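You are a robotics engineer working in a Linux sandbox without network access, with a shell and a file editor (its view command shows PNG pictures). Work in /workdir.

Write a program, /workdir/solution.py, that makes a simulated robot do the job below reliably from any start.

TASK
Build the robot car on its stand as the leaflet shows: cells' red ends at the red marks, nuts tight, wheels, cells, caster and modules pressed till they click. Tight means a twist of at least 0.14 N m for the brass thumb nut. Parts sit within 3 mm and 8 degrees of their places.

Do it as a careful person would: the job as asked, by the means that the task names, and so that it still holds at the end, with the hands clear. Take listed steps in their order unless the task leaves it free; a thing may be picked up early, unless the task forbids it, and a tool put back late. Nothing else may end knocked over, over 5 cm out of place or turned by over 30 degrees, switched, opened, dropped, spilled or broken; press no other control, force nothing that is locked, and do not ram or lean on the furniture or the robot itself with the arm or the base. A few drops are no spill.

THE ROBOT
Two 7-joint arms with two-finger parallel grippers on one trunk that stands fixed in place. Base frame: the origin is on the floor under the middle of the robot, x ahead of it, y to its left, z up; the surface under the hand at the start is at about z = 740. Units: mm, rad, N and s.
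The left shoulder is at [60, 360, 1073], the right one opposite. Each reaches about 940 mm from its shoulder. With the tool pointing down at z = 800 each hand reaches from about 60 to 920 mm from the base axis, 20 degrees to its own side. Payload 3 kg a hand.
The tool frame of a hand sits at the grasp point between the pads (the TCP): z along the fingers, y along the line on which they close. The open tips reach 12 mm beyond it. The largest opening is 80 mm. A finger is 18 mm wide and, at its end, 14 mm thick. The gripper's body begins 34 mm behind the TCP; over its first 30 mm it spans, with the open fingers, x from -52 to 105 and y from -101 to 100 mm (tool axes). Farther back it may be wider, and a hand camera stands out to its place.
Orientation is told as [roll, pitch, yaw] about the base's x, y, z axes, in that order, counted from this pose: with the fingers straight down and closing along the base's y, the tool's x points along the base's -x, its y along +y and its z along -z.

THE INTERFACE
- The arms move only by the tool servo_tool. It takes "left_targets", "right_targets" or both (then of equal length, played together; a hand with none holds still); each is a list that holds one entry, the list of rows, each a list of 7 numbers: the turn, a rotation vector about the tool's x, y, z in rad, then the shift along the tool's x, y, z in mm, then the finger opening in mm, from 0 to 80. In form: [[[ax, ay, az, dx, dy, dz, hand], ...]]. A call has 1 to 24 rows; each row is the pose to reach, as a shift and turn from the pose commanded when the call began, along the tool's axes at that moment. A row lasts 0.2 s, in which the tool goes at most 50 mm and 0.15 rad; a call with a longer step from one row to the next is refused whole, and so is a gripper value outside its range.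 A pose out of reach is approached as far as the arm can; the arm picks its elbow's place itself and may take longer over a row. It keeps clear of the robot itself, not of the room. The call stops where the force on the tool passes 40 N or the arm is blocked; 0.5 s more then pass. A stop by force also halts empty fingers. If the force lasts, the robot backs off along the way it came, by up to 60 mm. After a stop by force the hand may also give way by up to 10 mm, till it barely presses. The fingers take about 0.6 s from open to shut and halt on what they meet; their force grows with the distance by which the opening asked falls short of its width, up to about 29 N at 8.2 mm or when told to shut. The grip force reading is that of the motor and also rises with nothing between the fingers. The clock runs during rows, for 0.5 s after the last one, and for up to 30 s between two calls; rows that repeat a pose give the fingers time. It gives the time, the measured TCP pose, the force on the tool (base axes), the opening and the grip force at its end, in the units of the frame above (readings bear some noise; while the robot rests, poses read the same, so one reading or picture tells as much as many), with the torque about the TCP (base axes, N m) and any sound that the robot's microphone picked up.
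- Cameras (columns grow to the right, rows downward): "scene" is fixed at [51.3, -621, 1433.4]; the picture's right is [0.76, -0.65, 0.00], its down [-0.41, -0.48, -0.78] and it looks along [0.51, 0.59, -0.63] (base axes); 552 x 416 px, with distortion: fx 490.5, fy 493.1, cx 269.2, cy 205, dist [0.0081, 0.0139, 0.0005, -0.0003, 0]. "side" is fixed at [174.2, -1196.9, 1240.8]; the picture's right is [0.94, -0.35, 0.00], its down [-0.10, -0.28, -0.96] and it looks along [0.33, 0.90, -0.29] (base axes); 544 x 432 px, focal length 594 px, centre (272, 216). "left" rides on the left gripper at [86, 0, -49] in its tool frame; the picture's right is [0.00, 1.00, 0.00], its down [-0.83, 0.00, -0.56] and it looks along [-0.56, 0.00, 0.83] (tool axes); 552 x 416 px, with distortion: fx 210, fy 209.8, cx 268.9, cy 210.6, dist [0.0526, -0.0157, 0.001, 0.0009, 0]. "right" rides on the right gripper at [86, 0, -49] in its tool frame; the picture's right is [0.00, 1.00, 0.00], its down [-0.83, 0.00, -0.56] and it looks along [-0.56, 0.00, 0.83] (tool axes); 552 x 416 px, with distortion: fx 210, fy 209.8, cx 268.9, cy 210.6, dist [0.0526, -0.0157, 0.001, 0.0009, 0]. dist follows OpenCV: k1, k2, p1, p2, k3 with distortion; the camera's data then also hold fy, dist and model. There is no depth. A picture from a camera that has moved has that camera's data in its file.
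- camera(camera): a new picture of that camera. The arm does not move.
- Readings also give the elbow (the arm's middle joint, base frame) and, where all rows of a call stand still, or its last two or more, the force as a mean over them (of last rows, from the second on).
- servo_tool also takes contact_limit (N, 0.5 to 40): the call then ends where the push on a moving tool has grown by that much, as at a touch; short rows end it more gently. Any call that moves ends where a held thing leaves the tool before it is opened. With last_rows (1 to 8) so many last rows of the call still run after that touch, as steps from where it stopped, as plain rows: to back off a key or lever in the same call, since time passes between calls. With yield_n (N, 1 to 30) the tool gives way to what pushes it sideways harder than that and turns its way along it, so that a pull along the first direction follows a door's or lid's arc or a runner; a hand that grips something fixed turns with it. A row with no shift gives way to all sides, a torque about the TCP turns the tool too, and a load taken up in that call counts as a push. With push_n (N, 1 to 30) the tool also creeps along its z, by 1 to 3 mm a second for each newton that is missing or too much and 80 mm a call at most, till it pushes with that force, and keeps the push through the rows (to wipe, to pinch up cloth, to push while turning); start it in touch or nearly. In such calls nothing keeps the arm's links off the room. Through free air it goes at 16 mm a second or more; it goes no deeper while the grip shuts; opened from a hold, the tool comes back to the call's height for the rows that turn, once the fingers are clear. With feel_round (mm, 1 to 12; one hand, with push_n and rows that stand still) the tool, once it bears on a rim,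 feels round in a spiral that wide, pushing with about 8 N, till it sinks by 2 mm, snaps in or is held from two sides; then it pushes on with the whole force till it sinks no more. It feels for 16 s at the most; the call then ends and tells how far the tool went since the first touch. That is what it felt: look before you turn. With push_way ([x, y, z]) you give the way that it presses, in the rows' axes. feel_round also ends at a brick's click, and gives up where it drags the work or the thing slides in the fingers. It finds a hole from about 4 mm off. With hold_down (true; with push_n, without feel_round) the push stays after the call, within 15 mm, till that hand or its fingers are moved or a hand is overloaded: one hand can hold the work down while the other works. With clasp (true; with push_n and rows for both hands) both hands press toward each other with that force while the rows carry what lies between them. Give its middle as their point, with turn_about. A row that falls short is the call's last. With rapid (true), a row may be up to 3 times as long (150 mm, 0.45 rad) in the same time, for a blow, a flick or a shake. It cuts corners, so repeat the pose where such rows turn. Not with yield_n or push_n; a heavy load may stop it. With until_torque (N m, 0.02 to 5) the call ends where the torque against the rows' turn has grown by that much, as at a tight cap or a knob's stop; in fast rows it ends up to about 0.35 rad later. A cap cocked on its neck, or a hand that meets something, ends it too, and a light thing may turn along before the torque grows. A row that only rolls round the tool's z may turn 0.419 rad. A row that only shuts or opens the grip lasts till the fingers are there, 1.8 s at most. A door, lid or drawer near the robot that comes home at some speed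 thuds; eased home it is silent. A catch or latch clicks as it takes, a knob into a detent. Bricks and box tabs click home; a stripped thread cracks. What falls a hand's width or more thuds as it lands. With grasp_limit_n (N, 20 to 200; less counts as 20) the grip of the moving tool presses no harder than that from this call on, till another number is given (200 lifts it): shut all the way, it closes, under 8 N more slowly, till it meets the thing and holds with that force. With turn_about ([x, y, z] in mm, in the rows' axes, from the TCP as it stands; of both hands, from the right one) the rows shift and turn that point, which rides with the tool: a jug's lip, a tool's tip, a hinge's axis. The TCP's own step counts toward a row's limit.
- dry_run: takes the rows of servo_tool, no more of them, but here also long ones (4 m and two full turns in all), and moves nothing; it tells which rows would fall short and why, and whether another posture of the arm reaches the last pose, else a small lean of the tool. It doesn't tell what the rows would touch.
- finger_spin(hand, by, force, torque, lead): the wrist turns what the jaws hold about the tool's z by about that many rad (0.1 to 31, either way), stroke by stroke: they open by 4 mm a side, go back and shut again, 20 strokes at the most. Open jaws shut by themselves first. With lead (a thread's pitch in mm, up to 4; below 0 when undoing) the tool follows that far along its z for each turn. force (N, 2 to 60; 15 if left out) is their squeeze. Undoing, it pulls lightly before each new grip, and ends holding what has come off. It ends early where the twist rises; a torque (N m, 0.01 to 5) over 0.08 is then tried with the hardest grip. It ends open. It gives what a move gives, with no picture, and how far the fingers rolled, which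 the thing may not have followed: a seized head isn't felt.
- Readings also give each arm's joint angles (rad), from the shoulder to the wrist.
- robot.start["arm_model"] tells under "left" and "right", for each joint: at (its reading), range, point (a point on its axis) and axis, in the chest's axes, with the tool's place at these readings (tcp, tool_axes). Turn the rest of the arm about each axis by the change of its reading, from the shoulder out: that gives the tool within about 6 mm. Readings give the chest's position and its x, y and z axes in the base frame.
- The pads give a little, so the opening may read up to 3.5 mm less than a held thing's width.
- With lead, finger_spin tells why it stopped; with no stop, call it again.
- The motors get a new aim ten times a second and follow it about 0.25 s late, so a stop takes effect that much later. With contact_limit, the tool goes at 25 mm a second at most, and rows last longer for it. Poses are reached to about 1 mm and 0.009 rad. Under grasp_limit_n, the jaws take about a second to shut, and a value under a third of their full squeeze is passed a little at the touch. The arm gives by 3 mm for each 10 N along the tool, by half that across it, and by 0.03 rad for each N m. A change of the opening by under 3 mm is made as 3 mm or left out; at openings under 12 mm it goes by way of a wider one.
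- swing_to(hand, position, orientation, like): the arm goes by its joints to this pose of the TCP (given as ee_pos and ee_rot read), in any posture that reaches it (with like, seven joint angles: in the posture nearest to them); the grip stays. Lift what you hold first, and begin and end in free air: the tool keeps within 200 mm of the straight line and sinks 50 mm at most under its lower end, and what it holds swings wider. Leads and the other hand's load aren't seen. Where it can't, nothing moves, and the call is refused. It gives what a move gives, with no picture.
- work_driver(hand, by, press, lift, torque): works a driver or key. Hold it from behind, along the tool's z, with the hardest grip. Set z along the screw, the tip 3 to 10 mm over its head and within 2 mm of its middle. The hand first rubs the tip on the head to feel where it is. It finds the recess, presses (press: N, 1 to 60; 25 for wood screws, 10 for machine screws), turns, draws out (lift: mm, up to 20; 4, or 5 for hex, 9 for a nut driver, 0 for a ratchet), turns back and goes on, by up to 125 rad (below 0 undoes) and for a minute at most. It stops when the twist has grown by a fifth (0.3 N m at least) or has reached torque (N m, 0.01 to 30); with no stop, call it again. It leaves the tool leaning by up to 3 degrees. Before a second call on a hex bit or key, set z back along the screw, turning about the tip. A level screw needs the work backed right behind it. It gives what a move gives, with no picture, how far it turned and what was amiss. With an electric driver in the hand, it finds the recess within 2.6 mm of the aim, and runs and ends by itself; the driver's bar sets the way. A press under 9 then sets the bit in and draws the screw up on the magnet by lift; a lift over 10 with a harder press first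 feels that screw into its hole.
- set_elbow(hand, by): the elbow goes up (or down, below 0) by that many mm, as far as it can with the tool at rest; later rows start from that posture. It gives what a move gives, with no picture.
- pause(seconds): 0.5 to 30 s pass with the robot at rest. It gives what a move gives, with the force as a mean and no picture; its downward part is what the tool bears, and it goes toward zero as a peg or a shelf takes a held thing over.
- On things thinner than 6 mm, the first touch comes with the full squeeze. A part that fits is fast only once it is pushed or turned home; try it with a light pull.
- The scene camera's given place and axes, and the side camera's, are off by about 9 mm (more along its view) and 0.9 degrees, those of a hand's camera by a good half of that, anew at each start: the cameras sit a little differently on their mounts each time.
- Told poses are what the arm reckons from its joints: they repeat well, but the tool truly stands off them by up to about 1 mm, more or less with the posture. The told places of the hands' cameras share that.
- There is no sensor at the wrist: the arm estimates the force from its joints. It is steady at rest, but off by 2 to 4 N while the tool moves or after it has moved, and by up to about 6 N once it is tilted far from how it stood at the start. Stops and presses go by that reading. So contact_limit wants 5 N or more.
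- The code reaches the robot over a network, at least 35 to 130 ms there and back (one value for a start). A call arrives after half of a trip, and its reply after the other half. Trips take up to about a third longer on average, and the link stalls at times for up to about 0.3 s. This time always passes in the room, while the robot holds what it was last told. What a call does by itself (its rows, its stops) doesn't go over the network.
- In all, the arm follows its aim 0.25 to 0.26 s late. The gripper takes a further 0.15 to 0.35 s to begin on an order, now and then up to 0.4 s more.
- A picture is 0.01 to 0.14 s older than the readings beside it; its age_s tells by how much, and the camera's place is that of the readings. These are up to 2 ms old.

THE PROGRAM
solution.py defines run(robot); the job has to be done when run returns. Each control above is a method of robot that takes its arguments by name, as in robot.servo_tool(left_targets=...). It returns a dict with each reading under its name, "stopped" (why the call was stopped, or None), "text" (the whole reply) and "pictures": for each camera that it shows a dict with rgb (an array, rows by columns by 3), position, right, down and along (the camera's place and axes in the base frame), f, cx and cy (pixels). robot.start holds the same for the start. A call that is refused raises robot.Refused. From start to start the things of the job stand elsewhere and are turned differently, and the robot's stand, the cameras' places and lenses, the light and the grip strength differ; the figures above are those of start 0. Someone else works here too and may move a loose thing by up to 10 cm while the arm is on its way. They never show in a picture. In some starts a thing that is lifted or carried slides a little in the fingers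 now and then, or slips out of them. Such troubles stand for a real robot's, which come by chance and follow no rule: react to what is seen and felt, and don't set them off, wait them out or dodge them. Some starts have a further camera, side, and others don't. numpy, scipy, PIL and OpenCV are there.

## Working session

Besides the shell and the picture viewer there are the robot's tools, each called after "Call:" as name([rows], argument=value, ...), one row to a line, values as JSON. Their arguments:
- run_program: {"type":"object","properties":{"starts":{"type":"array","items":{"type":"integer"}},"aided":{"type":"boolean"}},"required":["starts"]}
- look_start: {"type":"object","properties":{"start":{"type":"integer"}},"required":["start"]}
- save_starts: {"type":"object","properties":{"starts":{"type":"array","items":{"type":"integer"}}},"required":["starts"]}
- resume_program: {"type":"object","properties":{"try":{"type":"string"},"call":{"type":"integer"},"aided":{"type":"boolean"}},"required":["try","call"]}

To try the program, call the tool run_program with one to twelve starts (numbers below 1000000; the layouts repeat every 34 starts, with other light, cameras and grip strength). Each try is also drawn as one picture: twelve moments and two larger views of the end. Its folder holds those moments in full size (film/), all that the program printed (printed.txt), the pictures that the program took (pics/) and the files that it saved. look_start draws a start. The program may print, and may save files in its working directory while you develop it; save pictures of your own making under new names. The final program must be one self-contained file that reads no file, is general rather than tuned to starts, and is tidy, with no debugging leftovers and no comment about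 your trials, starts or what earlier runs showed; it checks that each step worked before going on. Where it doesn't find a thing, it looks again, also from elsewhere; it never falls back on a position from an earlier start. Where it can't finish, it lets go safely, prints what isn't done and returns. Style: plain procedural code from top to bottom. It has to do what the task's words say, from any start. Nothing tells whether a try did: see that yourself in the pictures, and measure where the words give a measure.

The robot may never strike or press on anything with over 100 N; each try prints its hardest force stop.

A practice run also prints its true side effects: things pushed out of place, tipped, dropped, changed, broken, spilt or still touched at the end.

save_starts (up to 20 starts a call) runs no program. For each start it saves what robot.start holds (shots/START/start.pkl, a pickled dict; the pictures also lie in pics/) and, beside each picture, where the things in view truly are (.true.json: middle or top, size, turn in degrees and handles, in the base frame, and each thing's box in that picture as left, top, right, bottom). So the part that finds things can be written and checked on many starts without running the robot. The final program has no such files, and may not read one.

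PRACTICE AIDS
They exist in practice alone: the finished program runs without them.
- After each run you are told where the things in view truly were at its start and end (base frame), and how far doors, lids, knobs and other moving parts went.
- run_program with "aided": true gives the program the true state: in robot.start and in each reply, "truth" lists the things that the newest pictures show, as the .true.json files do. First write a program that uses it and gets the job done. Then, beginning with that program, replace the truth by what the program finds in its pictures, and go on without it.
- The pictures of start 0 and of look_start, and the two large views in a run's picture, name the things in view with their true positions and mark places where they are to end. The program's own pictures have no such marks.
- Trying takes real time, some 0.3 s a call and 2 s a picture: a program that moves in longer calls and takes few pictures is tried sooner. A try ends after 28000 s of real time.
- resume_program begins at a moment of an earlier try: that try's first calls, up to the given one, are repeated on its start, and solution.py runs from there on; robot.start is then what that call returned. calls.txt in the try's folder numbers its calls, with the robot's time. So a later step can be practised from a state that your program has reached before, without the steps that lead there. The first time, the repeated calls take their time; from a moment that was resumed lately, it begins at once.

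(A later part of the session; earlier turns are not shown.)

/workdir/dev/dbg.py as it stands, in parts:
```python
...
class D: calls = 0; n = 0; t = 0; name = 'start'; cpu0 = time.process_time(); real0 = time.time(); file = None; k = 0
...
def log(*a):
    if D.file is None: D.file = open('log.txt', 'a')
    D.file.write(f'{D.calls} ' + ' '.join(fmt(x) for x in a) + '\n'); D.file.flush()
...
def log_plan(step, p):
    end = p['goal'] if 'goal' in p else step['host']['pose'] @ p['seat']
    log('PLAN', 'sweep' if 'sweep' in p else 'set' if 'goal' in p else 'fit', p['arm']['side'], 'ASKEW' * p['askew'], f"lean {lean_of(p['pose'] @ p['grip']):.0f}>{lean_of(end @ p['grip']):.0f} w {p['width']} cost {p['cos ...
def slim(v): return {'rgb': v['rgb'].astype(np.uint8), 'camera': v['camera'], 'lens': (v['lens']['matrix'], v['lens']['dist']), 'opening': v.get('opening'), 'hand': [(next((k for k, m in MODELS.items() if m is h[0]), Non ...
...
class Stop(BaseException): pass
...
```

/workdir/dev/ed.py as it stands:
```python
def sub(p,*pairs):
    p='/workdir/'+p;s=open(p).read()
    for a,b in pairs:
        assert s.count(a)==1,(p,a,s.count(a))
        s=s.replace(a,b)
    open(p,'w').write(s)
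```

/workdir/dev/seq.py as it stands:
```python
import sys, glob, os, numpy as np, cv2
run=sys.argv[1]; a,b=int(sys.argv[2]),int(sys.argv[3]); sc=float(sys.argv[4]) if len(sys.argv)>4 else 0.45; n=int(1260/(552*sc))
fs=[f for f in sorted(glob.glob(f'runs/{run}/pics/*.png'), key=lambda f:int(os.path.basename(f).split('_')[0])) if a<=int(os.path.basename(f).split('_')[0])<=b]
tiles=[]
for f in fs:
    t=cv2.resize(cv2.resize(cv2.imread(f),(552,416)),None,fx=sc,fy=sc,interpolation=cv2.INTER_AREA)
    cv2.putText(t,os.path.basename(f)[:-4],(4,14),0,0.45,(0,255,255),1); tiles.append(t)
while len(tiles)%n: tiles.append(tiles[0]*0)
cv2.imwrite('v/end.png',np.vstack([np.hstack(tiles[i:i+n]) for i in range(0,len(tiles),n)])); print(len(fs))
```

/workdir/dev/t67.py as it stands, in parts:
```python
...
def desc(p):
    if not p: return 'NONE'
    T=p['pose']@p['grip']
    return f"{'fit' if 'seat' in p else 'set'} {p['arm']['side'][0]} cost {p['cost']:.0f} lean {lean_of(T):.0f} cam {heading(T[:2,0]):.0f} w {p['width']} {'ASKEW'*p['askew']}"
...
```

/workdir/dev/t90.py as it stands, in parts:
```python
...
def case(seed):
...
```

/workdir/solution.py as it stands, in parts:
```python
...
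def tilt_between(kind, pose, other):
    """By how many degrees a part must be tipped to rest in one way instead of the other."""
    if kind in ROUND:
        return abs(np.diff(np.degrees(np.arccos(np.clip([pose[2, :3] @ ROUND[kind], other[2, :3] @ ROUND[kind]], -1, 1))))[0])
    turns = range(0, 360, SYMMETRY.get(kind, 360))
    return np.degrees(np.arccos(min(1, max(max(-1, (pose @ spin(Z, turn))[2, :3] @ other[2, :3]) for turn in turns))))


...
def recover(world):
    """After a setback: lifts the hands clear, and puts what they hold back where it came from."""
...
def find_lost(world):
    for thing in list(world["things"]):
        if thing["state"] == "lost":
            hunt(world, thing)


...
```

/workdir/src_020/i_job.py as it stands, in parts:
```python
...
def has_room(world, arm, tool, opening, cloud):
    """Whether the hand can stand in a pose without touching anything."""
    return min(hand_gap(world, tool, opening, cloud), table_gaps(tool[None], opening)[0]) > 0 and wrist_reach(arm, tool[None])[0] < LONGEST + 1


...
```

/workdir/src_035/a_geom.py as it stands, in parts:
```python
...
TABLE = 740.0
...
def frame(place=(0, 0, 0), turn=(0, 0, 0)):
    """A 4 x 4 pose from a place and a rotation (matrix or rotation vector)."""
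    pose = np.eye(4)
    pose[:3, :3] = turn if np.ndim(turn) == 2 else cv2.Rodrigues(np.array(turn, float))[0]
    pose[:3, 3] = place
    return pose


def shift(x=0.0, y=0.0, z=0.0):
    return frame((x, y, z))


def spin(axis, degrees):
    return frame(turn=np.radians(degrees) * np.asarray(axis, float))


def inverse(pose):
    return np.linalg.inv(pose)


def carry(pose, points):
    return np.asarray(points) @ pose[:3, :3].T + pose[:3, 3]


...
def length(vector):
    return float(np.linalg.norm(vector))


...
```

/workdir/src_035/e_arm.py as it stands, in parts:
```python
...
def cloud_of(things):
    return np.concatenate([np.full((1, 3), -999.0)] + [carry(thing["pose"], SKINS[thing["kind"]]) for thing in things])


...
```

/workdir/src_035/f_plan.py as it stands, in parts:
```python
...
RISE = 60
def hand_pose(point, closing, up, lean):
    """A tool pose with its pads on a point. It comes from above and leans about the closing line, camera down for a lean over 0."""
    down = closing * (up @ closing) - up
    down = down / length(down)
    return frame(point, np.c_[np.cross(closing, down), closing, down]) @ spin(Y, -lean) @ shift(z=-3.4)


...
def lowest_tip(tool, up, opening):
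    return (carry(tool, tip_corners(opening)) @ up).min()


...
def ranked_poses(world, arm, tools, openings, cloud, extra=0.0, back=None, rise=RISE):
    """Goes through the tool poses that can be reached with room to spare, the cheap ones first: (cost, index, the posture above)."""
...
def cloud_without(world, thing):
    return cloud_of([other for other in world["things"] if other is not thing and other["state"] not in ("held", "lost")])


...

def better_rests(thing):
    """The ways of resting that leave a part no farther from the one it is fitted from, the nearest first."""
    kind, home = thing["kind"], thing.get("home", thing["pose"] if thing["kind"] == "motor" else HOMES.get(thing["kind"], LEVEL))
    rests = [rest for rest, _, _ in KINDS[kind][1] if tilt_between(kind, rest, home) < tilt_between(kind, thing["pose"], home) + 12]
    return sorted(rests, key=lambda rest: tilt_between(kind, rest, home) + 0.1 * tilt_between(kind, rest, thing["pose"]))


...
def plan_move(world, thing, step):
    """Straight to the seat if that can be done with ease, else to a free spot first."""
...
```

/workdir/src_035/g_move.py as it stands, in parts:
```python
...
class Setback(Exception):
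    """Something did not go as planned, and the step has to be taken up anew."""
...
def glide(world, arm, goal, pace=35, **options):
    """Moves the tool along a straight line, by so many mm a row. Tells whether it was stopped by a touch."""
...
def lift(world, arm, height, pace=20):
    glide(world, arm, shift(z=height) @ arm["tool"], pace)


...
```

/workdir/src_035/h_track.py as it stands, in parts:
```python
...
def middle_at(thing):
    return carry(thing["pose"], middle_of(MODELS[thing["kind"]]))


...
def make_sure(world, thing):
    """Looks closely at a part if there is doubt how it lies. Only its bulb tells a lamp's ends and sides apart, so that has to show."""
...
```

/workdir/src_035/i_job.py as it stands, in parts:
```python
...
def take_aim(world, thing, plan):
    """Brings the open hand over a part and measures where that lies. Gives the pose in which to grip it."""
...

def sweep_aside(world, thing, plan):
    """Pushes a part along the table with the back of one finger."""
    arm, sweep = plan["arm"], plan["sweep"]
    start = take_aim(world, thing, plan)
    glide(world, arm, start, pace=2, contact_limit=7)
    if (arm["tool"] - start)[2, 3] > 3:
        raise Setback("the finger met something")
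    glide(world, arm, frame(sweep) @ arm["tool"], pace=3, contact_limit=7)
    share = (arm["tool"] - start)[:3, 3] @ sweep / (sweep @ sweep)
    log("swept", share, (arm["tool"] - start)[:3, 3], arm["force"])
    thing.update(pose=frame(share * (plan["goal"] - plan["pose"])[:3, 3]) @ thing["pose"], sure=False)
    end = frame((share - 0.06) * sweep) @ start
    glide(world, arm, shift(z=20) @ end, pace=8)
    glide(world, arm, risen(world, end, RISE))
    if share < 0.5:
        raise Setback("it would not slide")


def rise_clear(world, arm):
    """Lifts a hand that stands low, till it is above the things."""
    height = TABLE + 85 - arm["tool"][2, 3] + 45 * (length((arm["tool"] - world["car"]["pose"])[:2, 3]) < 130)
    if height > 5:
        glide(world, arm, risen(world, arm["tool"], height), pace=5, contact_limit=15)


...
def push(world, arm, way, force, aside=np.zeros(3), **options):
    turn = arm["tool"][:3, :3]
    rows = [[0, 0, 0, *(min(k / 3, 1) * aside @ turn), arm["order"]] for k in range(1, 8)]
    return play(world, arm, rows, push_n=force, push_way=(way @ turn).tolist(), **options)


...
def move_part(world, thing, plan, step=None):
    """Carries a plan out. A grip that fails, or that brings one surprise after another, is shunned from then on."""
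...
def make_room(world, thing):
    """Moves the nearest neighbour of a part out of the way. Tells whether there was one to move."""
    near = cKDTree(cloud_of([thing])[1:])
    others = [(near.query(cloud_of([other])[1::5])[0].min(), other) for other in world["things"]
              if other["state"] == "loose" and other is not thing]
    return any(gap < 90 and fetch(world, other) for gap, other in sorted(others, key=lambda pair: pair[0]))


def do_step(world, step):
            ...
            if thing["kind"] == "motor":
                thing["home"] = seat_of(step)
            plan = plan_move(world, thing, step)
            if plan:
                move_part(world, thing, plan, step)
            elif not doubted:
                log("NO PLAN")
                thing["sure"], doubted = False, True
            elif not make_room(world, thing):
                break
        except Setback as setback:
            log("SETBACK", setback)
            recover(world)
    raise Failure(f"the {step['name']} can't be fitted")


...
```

```bash
cd /workdir; for r in runs/02[0-9]_* runs/030_*; do [ -f $r/log.txt ] || continue; n=$(grep -c "slipped" $r/log.txt); d=$(grep -c "DROP" $r/log.txt); s=$(grep -c "DONE" $r/log.txt); echo -n "${r#runs/}:$s/$n/$d "; done; echo; grep -h -B6 "slipped" runs/02[6-9]_*/log.txt runs/030_*/log.txt | grep -E "PLAN|slipped|first|load" | cut -c1-120 | head -70; cat dev/mc_a.txt dev/mc_b.txt | grep -v NONE | awk '{print}' | cut -c1-100 | head -70
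```

```text
020_start35:0/1/0 020_start38:0/0/0 020_start40:0/3/0 020_start42:0/0/0 020_start48:0/0/0 020_start50:0/0/0 021_start34:18/0/0 021_start36:18/0/0 021_start37:5/1/0 021_start39:14/1/0 021_start41:6/0/0 021_start43:14/1/0 021_start44:7/4/0 021_start45:5/0/0 021_start46:18/4/0 021_start47:15/0/0 022_start41:1/0/0 023_start41:1/1/0 024_start41:1/0/0 025_start41:1/0/0 026_start49:18/0/0 026_start51:18/0/0 026_start52:18/1/0 026_start53:18/0/0 026_start54:18/1/0 026_start55:18/0/0 026_start56:18/0/0 026_start57:18/1/0 026_start58:18/0/0 026_start59:18/1/0 027_start60:18/3/0 027_start61:2/1/0 027_start62:18/0/0 027_start63:18/1/0 027_start64:18/0/0 027_start65:0/0/0 027_start66:18/2/0 027_start67:18/0/0 027_start68:18/1/0 027_start69:18/2/0 028_start61:11/1/0 028_start65:18/0/0 028_start70:18/0/0 028_start71:18/6/0 028_start72:18/0/0 028_start73:18/0/0 028_start74:18/0/0 028_start75:18/0/0 028_start76:13/0/0 028_start77:18/2/0 028_start78:18/0/0 028_start79:18/1/0 029_start42:0/0/0 029_start52:0/0/0 029_start76:0/0/0 029_start86:0/0/0 030_start80:18/0/0 030_start81:18/0/0 030_start82:18/0/0 030_start83:18/0/0 030_start84:1/0/0 030_start85:18/1/0 030_start87:18/0/0 030_start88:18/0/0 030_start89:18/1/0 030_start90:18/3/0 030_start91:18/0/0 030_start95:18/2/0 
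874 first 0.57 [-1.2 1.4 -2.0 | -1.1 -10.5 0.8]
876 SETBACK it slipped out of the fingers
1167 first 0.64 [-2.2 0.0 1.6 | 0.1 1.4 -0.2]
1170 SETBACK it slipped out of the fingers
376 first 0.74 [-1.2 -0.1 1.1 | 0.7 -1.5 -0.2]
377 SETBACK it slipped out of the fingers
887 first 0.84 [-1.5 -0.1 -0.2 | -0.2 -0.1 -0.2]
891 SETBACK it slipped out of the fingers
115 first 0.37 [1.8 -0.5 -2.0 | -0.1 0.4 -0.2]
116 SETBACK it slipped out of the fingers
454 first 0.65 [0.6 -0.7 -1.3 | -0.2 -0.5 0.1]
455 SETBACK it slipped out of the fingers
883 first 0.87 [-1.7 0.1 0.3 | 0.1 -1.9 0.0]
888 load 0.96 px 1.07 [0.4 -0.1 0.4 | -0.1 1.5 0.0] tight [-0.0 -0.0 -0.4 | -0.0 0.1 0.0]
889 SETBACK it slipped out of the fingers
178 first 0.72 [-1.5 -0.0 -0.8 | 0.0 -1.0 0.0]
181 SETBACK it slipped out of the fingers
813 first 0.64 [1.7 -1.4 1.3 | 2.4 16.0 -1.8]
815 SETBACK it slipped out of the fingers
199 first 0.70 [-1.0 -0.4 0.8 | 0.0 -1.1 0.0]
200 SETBACK it slipped out of the fingers
279 first 0.52 [-0.6 -0.1 1.4 | 0.4 -2.4 -0.3]
281 SETBACK it slipped out of the fingers
427 first 0.71 [-0.1 -0.1 0.0 | 0.1 0.2 -0.0]
428 SETBACK it slipped out of the fingers
644 first 0.89 [-1.0 -0.0 0.1 | 0.1 0.5 0.3]
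646 SETBACK it slipped out of the fingers
763 first 0.77 [-1.1 -0.1 0.5 | 0.8 -0.0 -0.2]
765 SETBACK it slipped out of the fingers
555 first 0.77 [-1.4 -0.1 -0.4 | 0.5 -0.2 -0.0]
558 SETBACK it slipped out of the fingers
189 first 0.82 [0.7 -0.2 -0.4 | 0.0 0.1 0.6]
190 SETBACK it slipped out of the fingers
247 first 0.79 [1.5 -0.1 -1.6 | -0.0 1.5 0.1]
248 SETBACK it slipped out of the fingers
592 first 0.85 [-0.4 0.0 0.3 | -0.1 0.1 -0.2]
593 SETBACK it slipped out of the fingers
678 first 0.14 [2.5 0.3 1.2 | -0.0 -5.9 -0.0]
679 SETBACK it slipped out of the fingers
945 first 0.59 [0.3 0.1 -1.6 | -0.0 2.8 -0.1]
947 SETBACK it slipped out of the fingers
978 first 0.83 [1.2 -0.3 -0.1 | 0.9 -0.7 -0.0]
983 SETBACK it slipped out of the fingers
833 first 0.87 [-0.7 0.1 -0.0 | -0.2 -0.0 -0.0]
836 SETBACK it slipped out of the fingers
1268 first 0.86 [0.0 -0.1 0.1 | -0.1 3.8 0.0]
1269 SETBACK it slipped out of the fingers
862 first 0.80 [-0.4 1.4 -0.3 | -1.4 -0.3 1.4]
863 SETBACK it slipped out of the fingers
640 first 0.67 [1.6 0.0 2.3 | -0.1 6.6 0.5]
643 SETBACK it slipped out of the fingers
575 first 0.84 [-0.9 0.1 0.3 | -0.2 -0.4 0.0]
577 SETBACK it slipped out of the fingers
616 first 0.91 [-0.8 -0.2 0.3 | -0.4 0.2 -1.1]
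617 SETBACK it slipped out of the fingers
729 first 0.70 [0.2 -0.1 0.4 | 0.0 -1.0 0.1]
732 SETBACK it slipped out of the fingers
1118 first 0.78 [-1.4 -0.0 0.5 | 0.5 0.2 0.6]
1120 SETBACK it slipped out of the fingers
127 first 0.84 [1.3 -0.1 -1.1 | -0.0 0.5 0.3]
128 SETBACK it slipped out of the fingers
1254 first 0.84 [-0.0 -0.2 -0.0 | 0.0 4.6 -0.2]
1256 SETBACK it slipped out of the fingers
0 right lamp [-126.  -12.]  set l cost 15 lean -24 cam -12 w 20.9 ASKEW 11.5
1 front nut [-111.  -57.]  fit l cost 4 lean 0 cam 60 w 21.3  0.7
3 left lamp [-79.  94.]  set l cost 16 lean -51 cam -59 w 17.3  4.0
4 buzzer [83. 11.]  set r cost 15 lean -10 cam -179 w 13.6 ASKEW 19.3
5 radio [27. 89.]  set l cost 9 lean -17 cam -84 w 32.8 ASKEW 3.0
6 front nut [ 12. -91.]  set r cost 4 lean 20 cam -113 w 14  1.4
8 radio [-81.  68.]  set l cost 19 lean 20 cam 77 w 18 ASKEW 32.0
11 right cell [105.  29.]  set r cost 14 lean 13 cam -149 w 64.6 ASKEW 4.2
12 controller [ 99. -58.]  set r cost 3 lean -10 cam 158 w 66.6  0.4
13 driver [78. 75.]  set l cost 7 lean -10 cam -176 w 48  0.6
14 right cell [ 49. -81.]  fit r cost 6 lean 0 cam 117 w 17.8  0.7
15 driver [-95. -72.]  set l cost 18 lean -18 cam 78 w 19.8 ASKEW 25.0
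16 rear nut [ 63. -84.]  set r cost 13 lean -46 cam 96 w 21.3  2.0
18 driver [ -89. -100.]  set l cost 3 lean -13 cam 79 w 48  0.5
19 servo [-136.   42.]  set l cost 2 lean -10 cam -25 w 31  0.4
20 driver [ -82. -102.]  set l cost 4 lean -40 cam 19 w 51.6  0.8
21 left wheel [89. 73.]  set l cost 2 lean 0 cam 59 w 57.7  4.1
23 caster [ -69. -105.]  set l cost 2 lean -16 cam -106 w 27.8  0.7
24 right wheel [ 16. -92.]  fit r cost 5 lean 0 cam 126 w 57.7  0.1
25 rear nut [ 58. -91.]  fit r cost 4 lean -7 cam 111 w 21.3  0.3
27 caster [-135.  -42.]  set l cost 6 lean -0 cam -115 w 17.9  1.5
29 driver [104. -43.]  fit r cost 6 lean 0 cam 178 w 21.7  0.1
30 left cell [57. 88.]  fit l cost 6 lean 0 cam 118 w 17.8  0.2
31 rear nut [12. 87.]  set l cost 10 lean -20 cam -63 w 21.3 ASKEW 14.2
32 right lamp [-130.   59.]  set l cost 2 lean 10 cam 169 w 17.3  0.4
34 left cell [91.  5.]  set l cost 4 lean 10 cam 167 w 17.8  0.8
35 left cell [-37. 104.]  set l cost 7 lean 30 cam 161 w 17.8  1.3
36 right wheel [100.  43.]  set l cost 1 lean 0 cam -156 w 57.7  4.7
37 right cell [ 35. -74.]  set l cost 3 lean 0 cam 102 w 17.8  0.5
38 right motor [110. -34.]  set r cost 5 lean 10 cam -150 w 17.8  0.5
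39 sonar [-131.  -46.]  set l cost 3 lean -30 cam 29 w 44.9  0.7
40 servo [-111.  -63.]  set l cost 7 lean -17 cam 46 w 33.9  1.1
41 controller [ 53. -90.]  set r cost 3 lean 27 cam -62 w 52.6  0.5
42 left cell [51. 69.]  set l cost 4 lean 0 cam -134 w 17.8  0.8
45 driver [-17. 111.]  set l cost 3 lean 10 cam 79 w 48  0.6
60 left motor [80. 12.]  set r cost 6 lean 0 cam 169 w 19  0.9
62 front nut [-81. -92.]  fit l cost 9 lean 7 cam -142 w 21.3  0.7
65 left motor [-61.  86.]  set l cost 12 lean -0 cam 71 w 22 ASKEW 5.9
66 driver [ 49. 112.]  fit l cost 7 lean 7 cam 119 w 21.7  0.2
68 front nut [ 31. -89.]  set r cost 10 lean -16 cam 87 w 21.3 ASKEW 15.2
69 caster [-19. -66.]  set l cost 7 lean 20 cam 98 w 17.9  4.5
70 controller [92. 70.]  set l cost 17 lean 0 cam -147 w 52.6 ASKEW 1.7
73 left lamp [-112.   64.]  set l cost 2 lean 10 cam 126 w 17.3  0.4
74 left motor [-105.   79.]  set l cost 13 lean 32 cam 132 w 63.8  0.3
75 controller [ 93. -60.]  set r cost 11 lean 10 cam -45 w 66.6 ASKEW 1.9
76 servo [-14. -85.]  set l cost 3 lean -10 cam 72 w 31  0.7
77 left cell [ 80. -58.]  set r cost 3 lean 0 cam -89 w 17.8  0.7
79 left cell [-32. -93.]  set l cost 5 lean 10 cam -141 w 17.8  0.7
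80 driver [ -86. -101.]  fit r cost 6 lean 0 cam -121 w 21.7  0.2
81 left cell [82. 81.]  fit l cost 7 lean 0 cam -128 w 17.8  0.6
82 radio [-123.   63.]  set l cost 5 lean 10 cam 101 w 18 ASKEW 1.7
84 controller [117.  33.]  set l cost 13 lean 0 cam -179 w 52.6 ASKEW 1.3
86 sonar [11. 88.]  set l cost 5 lean 20 cam 103 w 44.9 ASKEW 4.5
87 controller [  -5. -112.]  set r cost 2 lean 20 cam -70 w 52.6  0.4
88 rear nut [ 79. -54.]  fit r cost 6 lean 0 cam 178 w 21.3  0.6
90 controller [  24. -108.]  set r cost 3 lean 20 cam -113 w 66.6  0.3
93 sonar [-114.   73.]  set l cost 2 lean 20 cam 97 w 44.9  0.5
94 caster [-50. 104.]  fit l cost 3 lean 40 cam 4 w 17.9  0.9
96 left lamp [-36. 105.]  set l cost 9 lean -30 cam -78 w 17.3 ASKEW 6.2
97 right cell [-12. -95.]  fit l cost 13 lean -7 cam -164 w 17.8  1.2
98 right wheel [ -39. -106.]  set l cost 2 lean -10 cam -39 w 57.7  0.4
99 sonar [ -51. -111.]  set l cost 3 lean -10 cam 85 w 28.9  0.6
101 left wheel [74. 76.]  set l cost 6 lean 20 cam 90 w 57.7  1.9
105 left wheel [ 15. -72.]  set r cost 7 lean 32 cam -88 w 57.7  2.8
106 rear nut [ 51. -83.]  set r cost 13 lean 32 cam -78 w 21.3  3.0
```

```bash
cd /workdir; python - <<'E'
L=[l.split() for l in open('runs/035_start101/calls.txt') if l[0].isdigit()]
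s=''
for i,l in enumerate(L):
    k={'servo_tool':'s','camera':'C','swing_to':'W','pause':'p','finger_spin':'F'}.get(l[3],'?')
    if i%100==0: s+=f'\n{l[0]} {l[1]} '
    s+=k
print(s)
E
python dev/seq.py 035_start101 60 560 0.19
```

```text
1 2.1 WpWpCWpCWpCWpCWpCWpWpCWpCWpCWpCsWpCsCssCsssssCsWpCsssssCsWWpCsCssCsssssCsWpCsssssCWpWpCsCssWpCsCssCs
101 163.9 ssssCsWpCsCssssssssssssWpWpCsCssWpCsCssCsssssCsWpCsCssssssssWpsssssssssWpCsCssWpCsCssCsssssCsWpCsCss
201 310.1 ssssssWpsssssssssWpCsCssWpCsCssCsssssCsWsWpsssCsssCWpCsCsWpCsCssWpCsCssCsssssCsWpCsssssCsWpCsCssCsss
301 451.1 ssCsWpCsssssCsWpCsCssCsssssCssssssssssWpCsssssCsWWpCsCssCsssssCsWWpCsssssCsWWpWWpCsCssWpCsCssCsssssC
401 597.6 sWWsWpCsCsWpCsCsWpCsCssWpCsCssCsssssCsWWpCsCssssssssWpCsCssWWpWWpCsCssWpCsCssCsssssCsWpCsCssssssssWp
501 742.1 CsCsWpCsCssCsssssCsWWWWpCsssssCsWWpCsCsWpCsCssCsssssCsWWpCssCssssssssssssWpCsCssCsssssCsWWWWpCsssssC
601 888.7 WpWpCsCsWpCsCssCsssssCsWWpCssCssssssssssssssWpWpCsCsWpCsCssCsssssCsWpCssssssssssssWpCsCssWpsssssssss
701 1038.2 sWpsssCsssCWpCsCssWpssssssssssWpsssCsssCWpCsCsWpCsCssCssssCsCsCsWWpCsssssCsWpWpCsCssWpCsCssCsssssCsW
801 1200.2 pCsssssssWpCsCsWpCsCssWpCsCssCsssssCsWWpCsCssssssFFFFsssWpWpCsCssWpCsCssCsssssCsWpCsCssssssFFFFsssWW
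901 1710.1 pCsCssCsssssCsWpCsssssCsWWWWpCsCssCsssssCsWWWWpCsssssCsWpCsCssWpCsCssCsssssCsWpCsCsssssssssssssWpWpC
1001 1857.0 sCssWpCsCssCsssssCsWpCsCssssssssssssWWpCsCssCsssssCsWWpCsssssCsWWpCsCssWWpCsCssCsssssCsWWpCsCsssssss
1101 2002.9 ssssWWpCsCssCsssssCsWWpCsssssCsWpCsCssWpCsCssCsssssCsWpCsCsssssssssssssWpCsCssWpCsCssCsssssCsWpCssss
1201 2147.9 sCsWpCsCssWpWpCsCssWpCsCssCsssssCsWpCsCsssssssssssWpWWpCsCssWpCsCssCsssssCsWWpCsssssCsWpCsCssWpWWpCs
1301 2293.1 CssCsssssCsWpCsssssCsWpCsCsWWpCsCsWWpCsCssWpCsCssCsssssCsWpCsCssssssssssssWpWpCsCssWpCsCssCsssssCsWp
1401 2437.0 CsCsssssssssssssWWWWpCsCsssWWWWpCsCssWWWWpCsCssCsssssCsWWWWpCsssssCsWpWpCsCssWpCsCssCsssssCsWpCsCsss
1501 2588.4 ssssssssssWpWpCsCsWp
100
```

View /workdir/v/end.png

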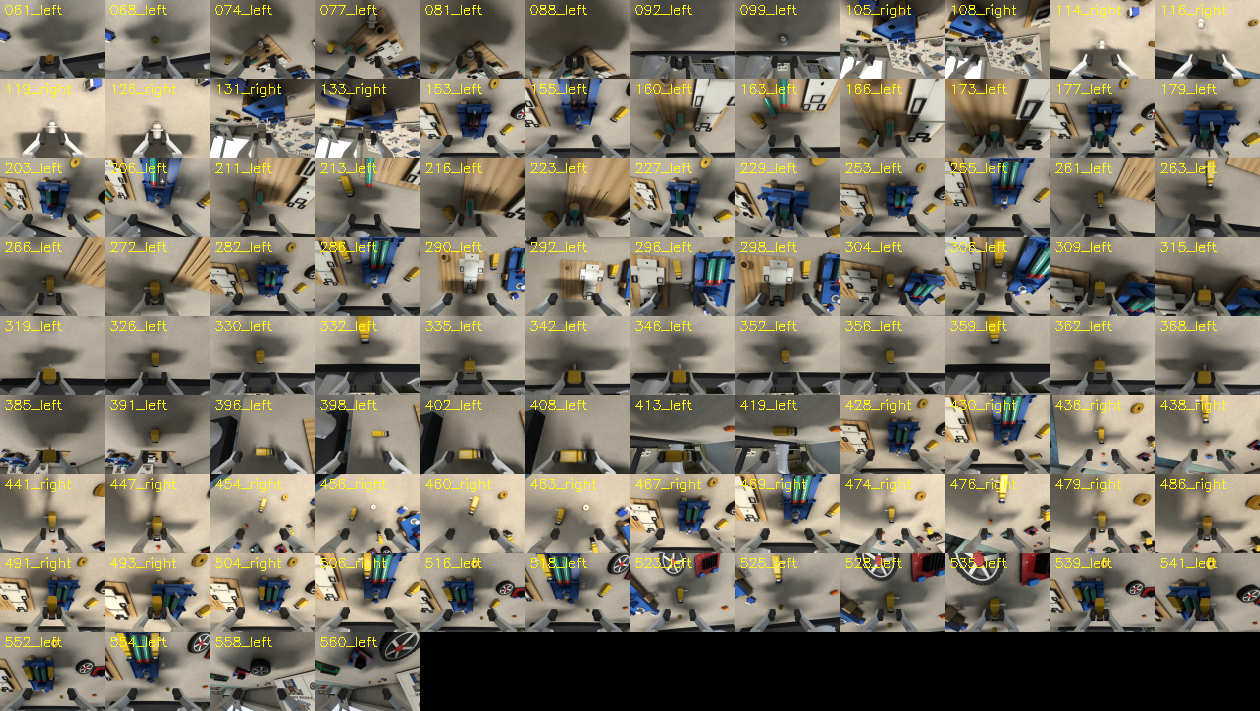

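```bash
cd /workdir; python dev/seq.py 035_start101 700 860 0.37; sed -n 670,760p runs/035_start101/calls.txt | awk '{printf "%s:%s:%s ", $1,$2,substr($4,1,2)}'
```

```text
31
670:988.6:ca 671:991.6:se 672:992.6:se 673:993.6:se 674:994.6:se 675:998.0:se 676:1000.0:se 677:1002.0:se 678:1004.0:se 679:1005.6:se 680:1007.2:se 681:1008.4:se 682:1009.6:se 683:1010.4:sw 684:1011.5:pa 685:1011.6:ca 686:1013.0:se 687:1013.0:ca 688:1014.4:se 689:1018.6:se 690:1019.6:sw 691:1020.7:pa 692:1021.8:se 693:1023.5:se 694:1026.0:se 695:1028.0:se 696:1030.0:se 697:1032.0:se 698:1034.0:se 699:1035.2:se 700:1036.4:se 701:1038.2:se 702:1039.2:sw 703:1040.3:pa 704:1041.2:se 705:1042.2:se 706:1043.2:se 707:1043.3:ca 708:1045.1:se 709:1046.1:se 710:1047.1:se 711:1047.2:ca 712:1057.8:sw 713:1058.9:pa 714:1059.0:ca 715:1060.4:se 716:1060.5:ca 717:1061.9:se 718:1066.2:se 719:1067.2:sw 720:1068.4:pa 721:1069.4:se 722:1071.0:se 723:1073.4:se 724:1075.4:se 725:1077.4:se 726:1079.4:se 727:1081.4:se 728:1082.6:se 729:1084.0:se 730:1086.0:se 731:1087.0:sw 732:1088.0:pa 733:1089.0:se 734:1090.0:se 735:1091.0:se 736:1091.1:ca 737:1092.9:se 738:1093.9:se 739:1094.9:se 740:1095.0:ca 741:1105.3:sw 742:1106.4:pa 743:1106.5:ca 744:1107.9:se 745:1108.0:ca 746:1109.5:se 747:1112.0:sw 748:1113.0:pa 749:1113.1:ca 750:1114.5:se 751:1114.7:ca 752:1116.1:se 753:1121.4:se 754:1121.5:ca 755:1123.8:se 756:1125.4:se 757:1127.0:se 758:1128.9:se 759:1129.0:ca 760:1130.4:se 
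```

View /workdir/v/end.png

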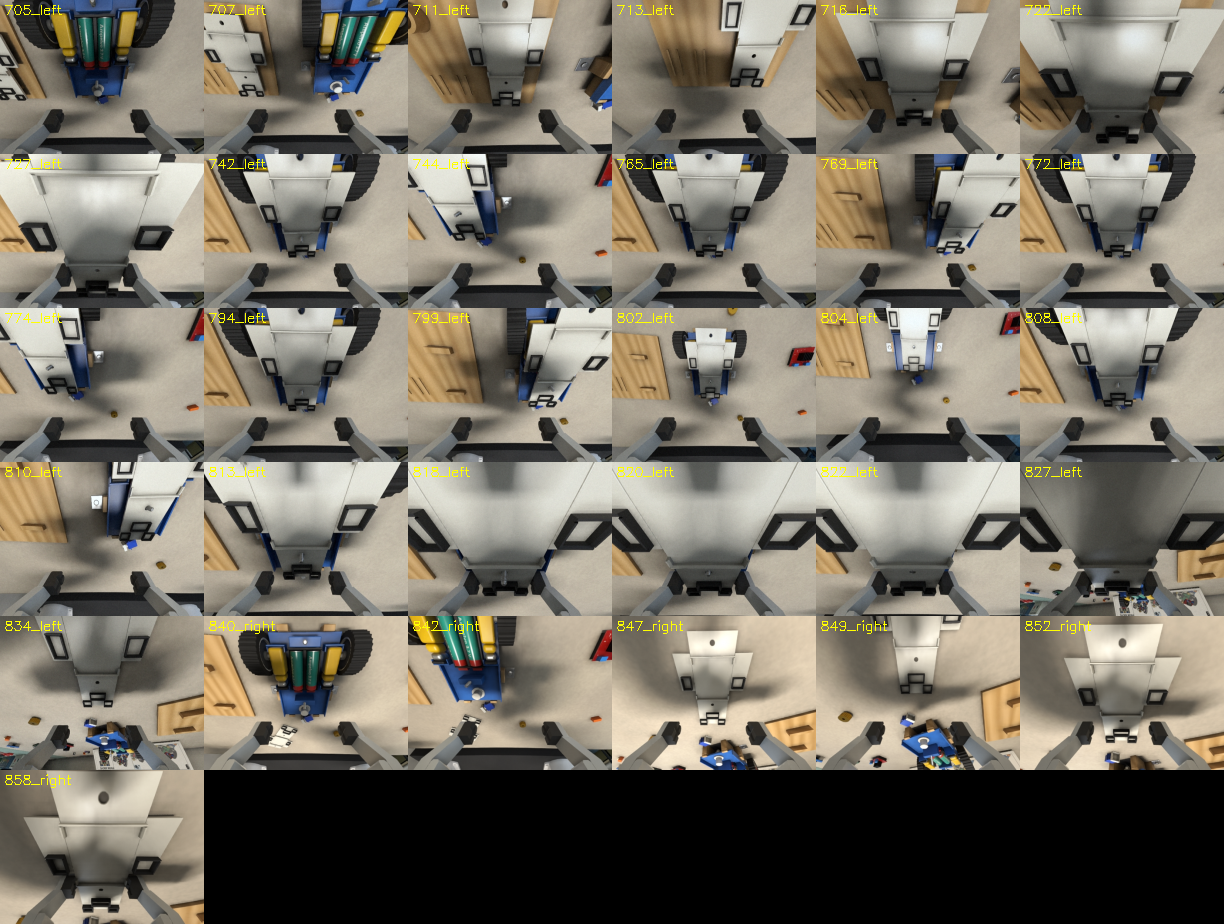

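```bash
cd /workdir/dev; export OMP_NUM_THREADS=1 OPENBLAS_NUM_THREADS=1; python - <<'E'
from ed import sub
sub('src/f_plan.py',('''def better_rests(thing):''','''def open_ways(points, cloud):
    """The level shifts that take a part's points most clear of a cloud of others, the best first."""
    near, shifts = cKDTree(cloud), [35 * spin(Z, turn)[:3, 0] for turn in range(0, 360, 15)]
    gaps = np.array([[near.query(points + share * move)[0].min() for share in np.linspace(0, 1, 8)] for move in shifts])
    return [shifts[k] for k in np.argsort(-gaps.sum(1))[:3] if gaps[k].min() > gaps[k, 0] - 1.5]


def dragging_tools(points, way):
    """Poses in which the lowest edge of the shut fingertips rests on a part's top, each with its cost."""
    top = points[points[:, 2] > points[:, 2].max() - 2.5]
    middle = np.r_[top[:, :2].mean(0), top[:, 2].max()]
    spots = middle, middle + way * max(((top - middle) @ way).max() - 3, 2)
    for (k, spot), yaw, lean, aside in itertools.product(enumerate(spots), range(0, 360, 15), (0, 15, 28, -15, -30, -45), (0, 8, -8)):
        tool = hand_pose(np.zeros(3), spin(Z, yaw)[:3, 1], Z, lean)
        edge = np.r_[carry(tool, (6 * np.sign(lean), aside, 12.3))[:2], lowest_tip(tool, Z, 0)]
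        yield frame(spot - edge) @ tool, 3 * k + 0.04 * abs(lean) + 0.3 * abs(aside)


def plan_drag(world, thing):
    """The best way to draw a part on the table out of a corner, with the shut fingertips set on top of it; or None."""
    cloud, points = cloud_without(world, thing), cloud_of([thing])[1:]
    for drag in open_ways(points, cloud) if points[:, 2].min() < TABLE + 8 else []:
        tools, costs = zip(*dragging_tools(points, drag / length(drag)))
        plans = []
        for arm in world["arms"].values():
            for cost, k, above in ranked_poses(world, arm, tools, 0, cloud, np.array(costs)):
                if all(has_room(world, dict(arm, joints=above), frame(share * drag) @ tools[k], 0, cloud) for share in (0.2, 0.5, 1)):
                    plans.append({"cost": cost, "arm": arm, "above": above, "pose": thing["pose"], "grip": inverse(thing["pose"]) @ tools[k],
                                  "width": 20, "opening": 0, "askew": True, "drag": drag})
                    break
        if plans:
            return min(plans, key=lambda plan: plan["cost"])
    return None


def better_rests(thing):'''))
sub('src/i_job.py',('''def rise_clear(world, arm):''','''def drag_out(world, thing, plan):
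    """Sets the shut fingertips on a part and draws it along the table, as long as it stays under them."""
    arm, drag = plan["arm"], plan["drag"]
    start = take_aim(world, thing, plan)
    glide(world, arm, shift(z=-2) @ start, pace=1.5, contact_limit=6)
    log("touch", (arm["tool"] - start)[:3, 3], arm["force"])
    if (arm["tool"] - start)[2, 3] > 3:
        raise Setback("the fingertips met something")
    for share in (0, 0.2, 0.2, 0.2, 0.2, 0.2):
        if (arm["tool"] - start)[2, 3] > -6:
            push(world, arm, -Z, 7, share * drag)
            log("  drag", (arm["tool"] - start)[:3, 3], arm["force"])
    thing.update(pose=frame((arm["tool"] - start)[:3, 3] * (0.7, 0.7, 0)) @ thing["pose"], sure=False)
    lift(world, arm, 20, pace=8)
    lift(world, arm, RISE - 20)


def rise_clear(world, arm):'''),
('''            sweep_aside(world, thing, plan)
''','''            sweep_aside(world, thing, plan)
        elif "drag" in plan:
            drag_out(world, thing, plan)
'''),
('''            elif not make_room(world, thing):
                break
''','''            elif not make_room(world, thing):
                plan = plan_drag(world, thing)
                if plan is None:
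                    break
                move_part(world, thing, plan)
'''))
E
cat > t91.py <<'E'
from t90 import *
seeds=[int(l.split()[0]) for f in ('mc_a.txt','mc_b.txt') for l in open(f) if 'NONE' in l]
for seed in seeds[int(sys.argv[1])::2]:
    w,t,st=case(seed); t0=time.time(); p=plan_drag(w,t)
    print(seed,st['name'],(middle_at(t)-w['car']['pose'][:3,3])[:2].round(),desc(p),p and p['drag'][:2].round(),round(time.time()-t0,1),end=' ',flush=True)
    if p:
        t['pose']=frame(p['drag']*.8)@t['pose']; print('then',desc(plan_move(w,t,st)),flush=True)
    else: print(flush=True)
E
(timeout 300 python t91.py 0 > o0.txt 2>&1 &) ; timeout 300 python t91.py 1 > o1.txt 2>&1; sleep 10; cat o0.txt o1.txt
```

```text
2 right lamp [ 4. 55.] NONE None 15.0 
10 buzzer [-76. -52.] NONE None 13.0 
22 buzzer [-74. -68.] set l cost 4 lean 0 cam -135 w 20 ASKEW [-25. -25.] 1.3 then fit r cost 11 lean 21 cam -163 w 13.6 
28 controller [109. -38.] NONE None 7.5 
43 rear nut [  0. -66.] NONE None 12.4 
63 front nut [-113.    1.] NONE None 8.7 
67 left lamp [-9. 73.] set l cost 6 lean -45 cam -90 w 20 ASKEW [ 0. 35.] 2.4 then set l cost 11 lean 30 cam 127 w 17.3 
72 sonar [-7. 65.] NONE None 0.3 
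83 buzzer [-14. -63.] set r cost 12 lean -45 cam 75 w 20 ASKEW [  9. -34.] 4.1 then fit r cost 13 lean -21 cam 97 w 13.6 
89 right lamp [-81.  58.] set l cost 9 lean -45 cam -90 w 20 ASKEW [-17.  30.] 3.7 then set l cost 7 lean 32 cam 118 w 11.9 
92 front nut [-112.   -1.] set r cost 10 lean -45 cam -0 w 20 ASKEW [-35.   0.] 3.5 then fit l cost 2 lean 0 cam -177 w 21.3 
7 sonar [ -5. -85.] set r cost 4 lean -45 cam 60 w 20 ASKEW [ 18. -30.] 2.6 then set l cost 2 lean -10 cam 69 w 44.9 
17 buzzer [-21. -53.] NONE None 10.4 
26 right lamp [-119.    2.] set l cost 6 lean -30 cam -0 w 20 ASKEW [-35.   0.] 2.9 then set l cost 2 lean -10 cam 33 w 17.3 
33 right lamp [-111.    4.] NONE None 11.5 
44 radio [-12. -71.] set r cost 3 lean -30 cam 90 w 20 ASKEW [ 18. -30.] 2.1 then set r cost 8 lean -15 cam 95 w 32.8 ASKEW
64 rear nut [64.  2.] NONE None 8.4 
71 sonar [ -7. -67.] set r cost 6 lean -30 cam 60 w 20 ASKEW [ -0. -35.] 3.7 then set r cost 7 lean 27 cam -75 w 28.9 
78 buzzer [-20.  81.] set r cost 2 lean -15 cam -75 w 20 ASKEW [18. 30.] 1.2 then set l cost 3 lean 16 cam 134 w 19 
85 radio [ 60. -64.] NONE None 6.6 
91 buzzer [ 68. -50.] NONE None 6.6 
95 front nut [-86.  62.] set r cost 2 lean -0 cam -90 w 20 ASKEW [-17.  30.] 0.8 then set l cost 2 lean -0 cam 131 w 14 
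103 rear nut [62. -8.] NONE None 7.6 
```

```bash
cd /workdir; cat > dev/hack_drag.py <<'E'
def drag_test(world):
    global dragging_tools
    plain = dragging_tools
    r = np.random.default_rng(int(D.t * 100))
    for kind in ('sonar', 'lamp', 'buzzer', 'nut', 'radio', 'servo', 'sonar', 'buzzer', 'lamp'):
        lean = r.choice((-45, -45, -30, 0, 15))
        thing = min((t for t in world['things'] if t['kind'] == kind and t['state'] == 'loose'), key=lambda t: t['pose'][0, 3])
        def dragging_tools(points, way): return [(t, c) for t, c in plain(points, way) if abs(np.degrees(np.arcsin(-t[2, 0])) - lean) < 3]
        try:
            make_sure(world, thing)
            plan = plan_drag(world, thing)
            if plan is None: log('RESULT none', kind, lean); continue
            p0, q0 = middle_at(thing), thing['pose']
            move_part(world, thing, plan)
            try: make_sure(world, thing)
            except Setback as e: log('SETBACK look', e)
            find_lost(world)
            log('RESULT', kind, lean, plan['drag'], middle_at(thing) - p0, 'tilt', float(tilt_between(kind, thing['pose'], q0)), thing['state'])
        except Setback as e:
            log('SETBACK', e); recover(world); find_lost(world)
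    raise Stop()
E
./mk.sh '{"resume":[],"skip":[],"drop":[],"final_look":0,"real":700,"hack":"drag_test(world)"}'; cat dev/hack_drag.py >> solution.py; sed -i "s/'sweep' if 'sweep' in p else 'set'/'sweep' if 'sweep' in p else 'drag' if 'drag' in p else 'set'/; s/end = p\['goal'\] if 'goal' in p else step/end = p['goal'] if 'goal' in p else p['pose'] if 'drag' in p else step/" dev/dbg.py solution.py; python -m py_compile solution.py; grep -n "def make_sure" -A25 src/h_track.py; grep -n "def is_gone" -A14 src/*.py
```

```text
{"resume":[],"skip":[],"drop":[],"final_look":0,"real":700,"hack":"drag_test(world)"}
131:def make_sure(world, thing):
132-    """Looks closely at a part if there is doubt how it lies. Only its bulb tells a lamp's ends and sides apart, so that has to show."""
133-    kind, views = thing["kind"], []
134-    for _ in range(0 if thing["sure"] and kind != "lamp" else 3):
135-        axes = thing["pose"][:3, :3] * (kind == "lamp")
136-        views = look_at(world, middle_at(thing), 110 + radius_of(kind),
137-                        lambda way: 15 * abs(way @ axes[:, 2]) + 4 * max(0, -way @ axes[:, 0]) + 5 * way[2]
138-                        + 5 * sum(ramp(way @ view["camera"][:3, 2], 0.8, 1) for view in views)) + views
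139-        if not views:
140-            break
141-        if not spot_again(world, thing, views[:2], 40):
142-            raise Surprise("it is not where it was")
143-        if kind != "lamp":
144-            break
145-        pose = refine(world, thing, views, (2, 2, 0.6, 1, 1, 4))[0]
146-        bulbs = np.array([np.mean([bulb_shown(view, pose @ turn, neighbours(world, thing)) for view in views]) for turn in LAMP_TURNS])
147-        thing["pose"] = pose @ LAMP_TURNS[bulbs.argmax()]
148-        log("closely", bulbs * 10)
149-        show(views, thing, [])
150-        if bulbs.max() > 0.1 + 1.5 * max(0, np.sort(bulbs)[-2]):
151-            break
152-    thing["sure"] = True
153-
154-
155-def fallen(world, thing):
156-    """The pose of a part that has dropped straight down from where it was last."""
src/h_track.py:211:def is_gone(world, thing, view):
src/h_track.py-212-    """Whether a view shows that a thing is not where it is thought to be."""
src/h_track.py-213-    kind, pose, others = thing["kind"], thing["pose"], neighbours(world, thing)
src/h_track.py-214-    log("there", rating(kind, pose, [view], others), in_sight(view, kind, pose, others))
src/h_track.py-215-    return in_sight(view, kind, pose, others) > 0.7 and rating(kind, pose, [view], others) < 0.23
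src/h_track.py-216-
src/h_track.py-217-
src/h_track.py-218-def move_car(world, change):
src/h_track.py-219-    for thing in world["things"]:
src/h_track.py-220-        if thing["state"] == "fitted":
src/h_track.py-221-            thing["pose"] = change @ thing["pose"]
src/h_track.py-222-
src/h_track.py-223-
src/h_track.py-224-def locate_host(world, host, views):
src/h_track.py-225-    """Measures where the car, which has some play on its stand, and the part that takes the next one are, as the working hand sees them."""
```

Call:
run_program(starts=[92,3,10])

```text
start 92: the program ran to its end; ended at 275 s after 177 calls; force stops 0; side effects: none; picture: runs/036_start92/film.png
truly, at the start (base frame, mm): gear motor middle [657.0, 378.0, 751.0], turned 23.0 degrees; gear motor middle [610.0, -214.0, 751.0], turned -29.0 degrees; upper deck middle [732.0, 152.0, 762.0], turned -87.0 degrees; lithium cell middle [536.0, 262.0, 749.0], turned 93.0 degrees; lithium cell middle [683.0, 233.0, 755.0], turned -87.0 degrees; ball caster middle [786.0, 297.0, 760.0], turned 79.0 degrees; car wheel middle [881.0, 377.0, 750.0], turned -167.0 degrees; car wheel middle [727.0, -246.0, 750.0], turned 76.0 degrees; brass thumb nut middle [822.0, -90.0, 747.0], turned 35.0 degrees; brass thumb nut middle [825.0, -312.0, 747.0], turned 37.0 degrees; car controller middle [535.0, -493.0, 747.0], turned 173.0 degrees; steering servo middle [686.0, -332.0, 747.0], turned -12.0 degrees; headlamp middle [753.0, -356.0, 746.0], turned -123.0 degrees; headlamp middle [859.0, -467.0, 746.0], turned -103.0 degrees; car buzzer middle [448.0, -278.0, 747.0], turned 146.0 degrees; radio module middle [837.0, -242.0, 744.0], turned -125.0 degrees
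truly, at the end (base frame, mm): gear motor middle [657.0, 378.0, 751.0], turned 23.0 degrees; gear motor middle [610.0, -214.0, 751.0], turned -29.0 degrees; upper deck middle [732.0, 152.0, 762.0], turned -87.0 degrees; lithium cell middle [536.0, 262.0, 749.0], turned 93.0 degrees; lithium cell middle [683.0, 233.0, 755.0], turned -87.0 degrees; ball caster middle [786.0, 297.0, 760.0], turned 79.0 degrees; car wheel middle [881.0, 377.0, 750.0], turned -167.0 degrees; car wheel middle [727.0, -246.0, 750.0], turned 76.0 degrees; brass thumb nut middle [822.0, -90.0, 747.0], turned 35.0 degrees; brass thumb nut middle [825.0, -312.0, 747.0], turned 37.0 degrees; car controller middle [535.0, -493.0, 747.0], turned 173.0 degrees; steering servo middle [686.0, -332.0, 747.0], turned -12.0 degrees; headlamp middle [771.0, -386.0, 746.0], turned -123.0 degrees; headlamp middle [859.0, -467.0, 746.0], turned -103.0 degrees; car buzzer middle [418.0, -295.0, 747.0], turned 146.0 degrees; radio module middle [835.0, -209.0, 744.0], turned -125.0 degrees

start 3: the program ran to its end; ended at 273 s after 165 calls; force stops 0; side effects: car radio is still touched; picture: runs/036_start3/film.png
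truly, at the start (base frame, mm): gear motor middle [539.0, 467.0, 751.0], turned -33.0 degrees; gear motor middle [669.0, -163.0, 751.0], turned -22.0 degrees; upper deck middle [676.0, 202.0, 762.0], turned -112.0 degrees; lithium cell middle [679.0, 316.0, 755.0], turned 78.0 degrees; lithium cell middle [453.0, 170.0, 749.0], turned 19.0 degrees; ball caster middle [757.0, 326.0, 760.0], turned -21.0 degrees; car wheel middle [708.0, 474.0, 750.0], turned 175.0 degrees; car wheel middle [681.0, -55.0, 750.0], turned 178.0 degrees; brass thumb nut middle [777.0, 36.0, 747.0], turned 32.0 degrees; brass thumb nut middle [800.0, -39.0, 747.0], turned 141.0 degrees; car controller middle [528.0, -61.0, 747.0], turned -90.0 degrees; steering servo middle [806.0, -259.0, 747.0], turned 53.0 degrees; headlamp middle [742.0, -53.0, 746.0], turned 6.0 degrees; headlamp middle [708.0, -267.0, 746.0], turned 60.0 degrees; car buzzer middle [676.0, -314.0, 747.0], turned -94.0 degrees; radio module middle [764.0, -133.0, 744.0], turned -71.0 degrees
truly, at the end (base frame, mm): gear motor middle [539.0, 467.0, 751.0], turned -33.0 degrees; gear motor middle [669.0, -163.0, 751.0], turned -22.0 degrees; upper deck middle [676.0, 202.0, 762.0], turned -112.0 degrees; lithium cell middle [679.0, 316.0, 755.0], turned 78.0 degrees; lithium cell middle [453.0, 170.0, 749.0], turned 19.0 degrees; ball caster middle [757.0, 326.0, 760.0], turned -21.0 degrees; car wheel middle [708.0, 474.0, 750.0], turned 175.0 degrees; car wheel middle [681.0, -55.0, 750.0], turned 178.0 degrees; brass thumb nut middle [777.0, 36.0, 747.0], turned 32.0 degrees; brass thumb nut middle [800.0, -39.0, 747.0], turned 141.0 degrees; car controller middle [528.0, -61.0, 747.0], turned -90.0 degrees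; steering servo middle [806.0, -259.0, 747.0], turned 53.0 degrees; headlamp middle [367.0, 30.0, 750.0], turned 29.0 degrees; headlamp middle [708.0, -267.0, 746.0], turned 60.0 degrees; car buzzer middle [694.0, -343.0, 747.0], turned -94.0 degrees; radio module middle [778.0, -137.0, 745.0], turned -73.0 degrees

start 10: the program ran to its end; ended at 267 s after 162 calls; force stops 0; side effects: none; picture: runs/036_start10/film.png
truly, at the start (base frame, mm): gear motor middle [565.0, 379.0, 751.0], turned 14.0 degrees; gear motor middle [556.0, -150.0, 751.0], turned -25.0 degrees; upper deck middle [708.0, 162.0, 762.0], turned -86.0 degrees; lithium cell middle [496.0, 323.0, 749.0], turned -172.0 degrees; lithium cell middle [657.0, 242.0, 755.0], turned -86.0 degrees; ball caster middle [738.0, 296.0, 760.0], turned 117.0 degrees; car wheel middle [667.0, 499.0, 750.0], turned 78.0 degrees; car wheel middle [673.0, -164.0, 750.0], turned -105.0 degrees; brass thumb nut middle [786.0, -177.0, 747.0], turned -38.0 degrees; brass thumb nut middle [782.0, -322.0, 747.0], turned -138.0 degrees; car controller middle [588.0, -311.0, 747.0], turned 28.0 degrees; steering servo middle [420.0, -290.0, 747.0], turned 120.0 degrees; headlamp middle [764.0, -258.0, 746.0], turned -110.0 degrees; headlamp middle [390.0, -408.0, 746.0], turned 52.0 degrees; car buzzer middle [776.0, -100.0, 747.0], turned -62.0 degrees; radio module middle [824.0, -446.0, 744.0], turned 26.0 degrees
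truly, at the end (base frame, mm): gear motor middle [565.0, 379.0, 751.0], turned 14.0 degrees; gear motor middle [556.0, -150.0, 751.0], turned -25.0 degrees; upper deck middle [708.0, 162.0, 762.0], turned -86.0 degrees; lithium cell middle [496.0, 323.0, 749.0], turned -172.0 degrees; lithium cell middle [657.0, 242.0, 755.0], turned -86.0 degrees; ball caster middle [738.0, 296.0, 760.0], turned 117.0 degrees; car wheel middle [667.0, 499.0, 750.0], turned 78.0 degrees; car wheel middle [673.0, -164.0, 750.0], turned -105.0 degrees; brass thumb nut middle [786.0, -177.0, 747.0], turned -38.0 degrees; brass thumb nut middle [780.0, -334.0, 747.0], turned -139.0 degrees; car controller middle [588.0, -311.0, 747.0], turned 28.0 degrees; steering servo middle [420.0, -290.0, 747.0], turned 120.0 degrees; headlamp middle [764.0, -258.0, 746.0], turned -110.0 degrees; headlamp middle [381.0, -442.0, 746.0], turned 52.0 degrees; car buzzer middle [384.0, -60.0, 747.0], turned 102.0 degrees; radio module middle [824.0, -446.0, 744.0], turned 26.0 degrees
```

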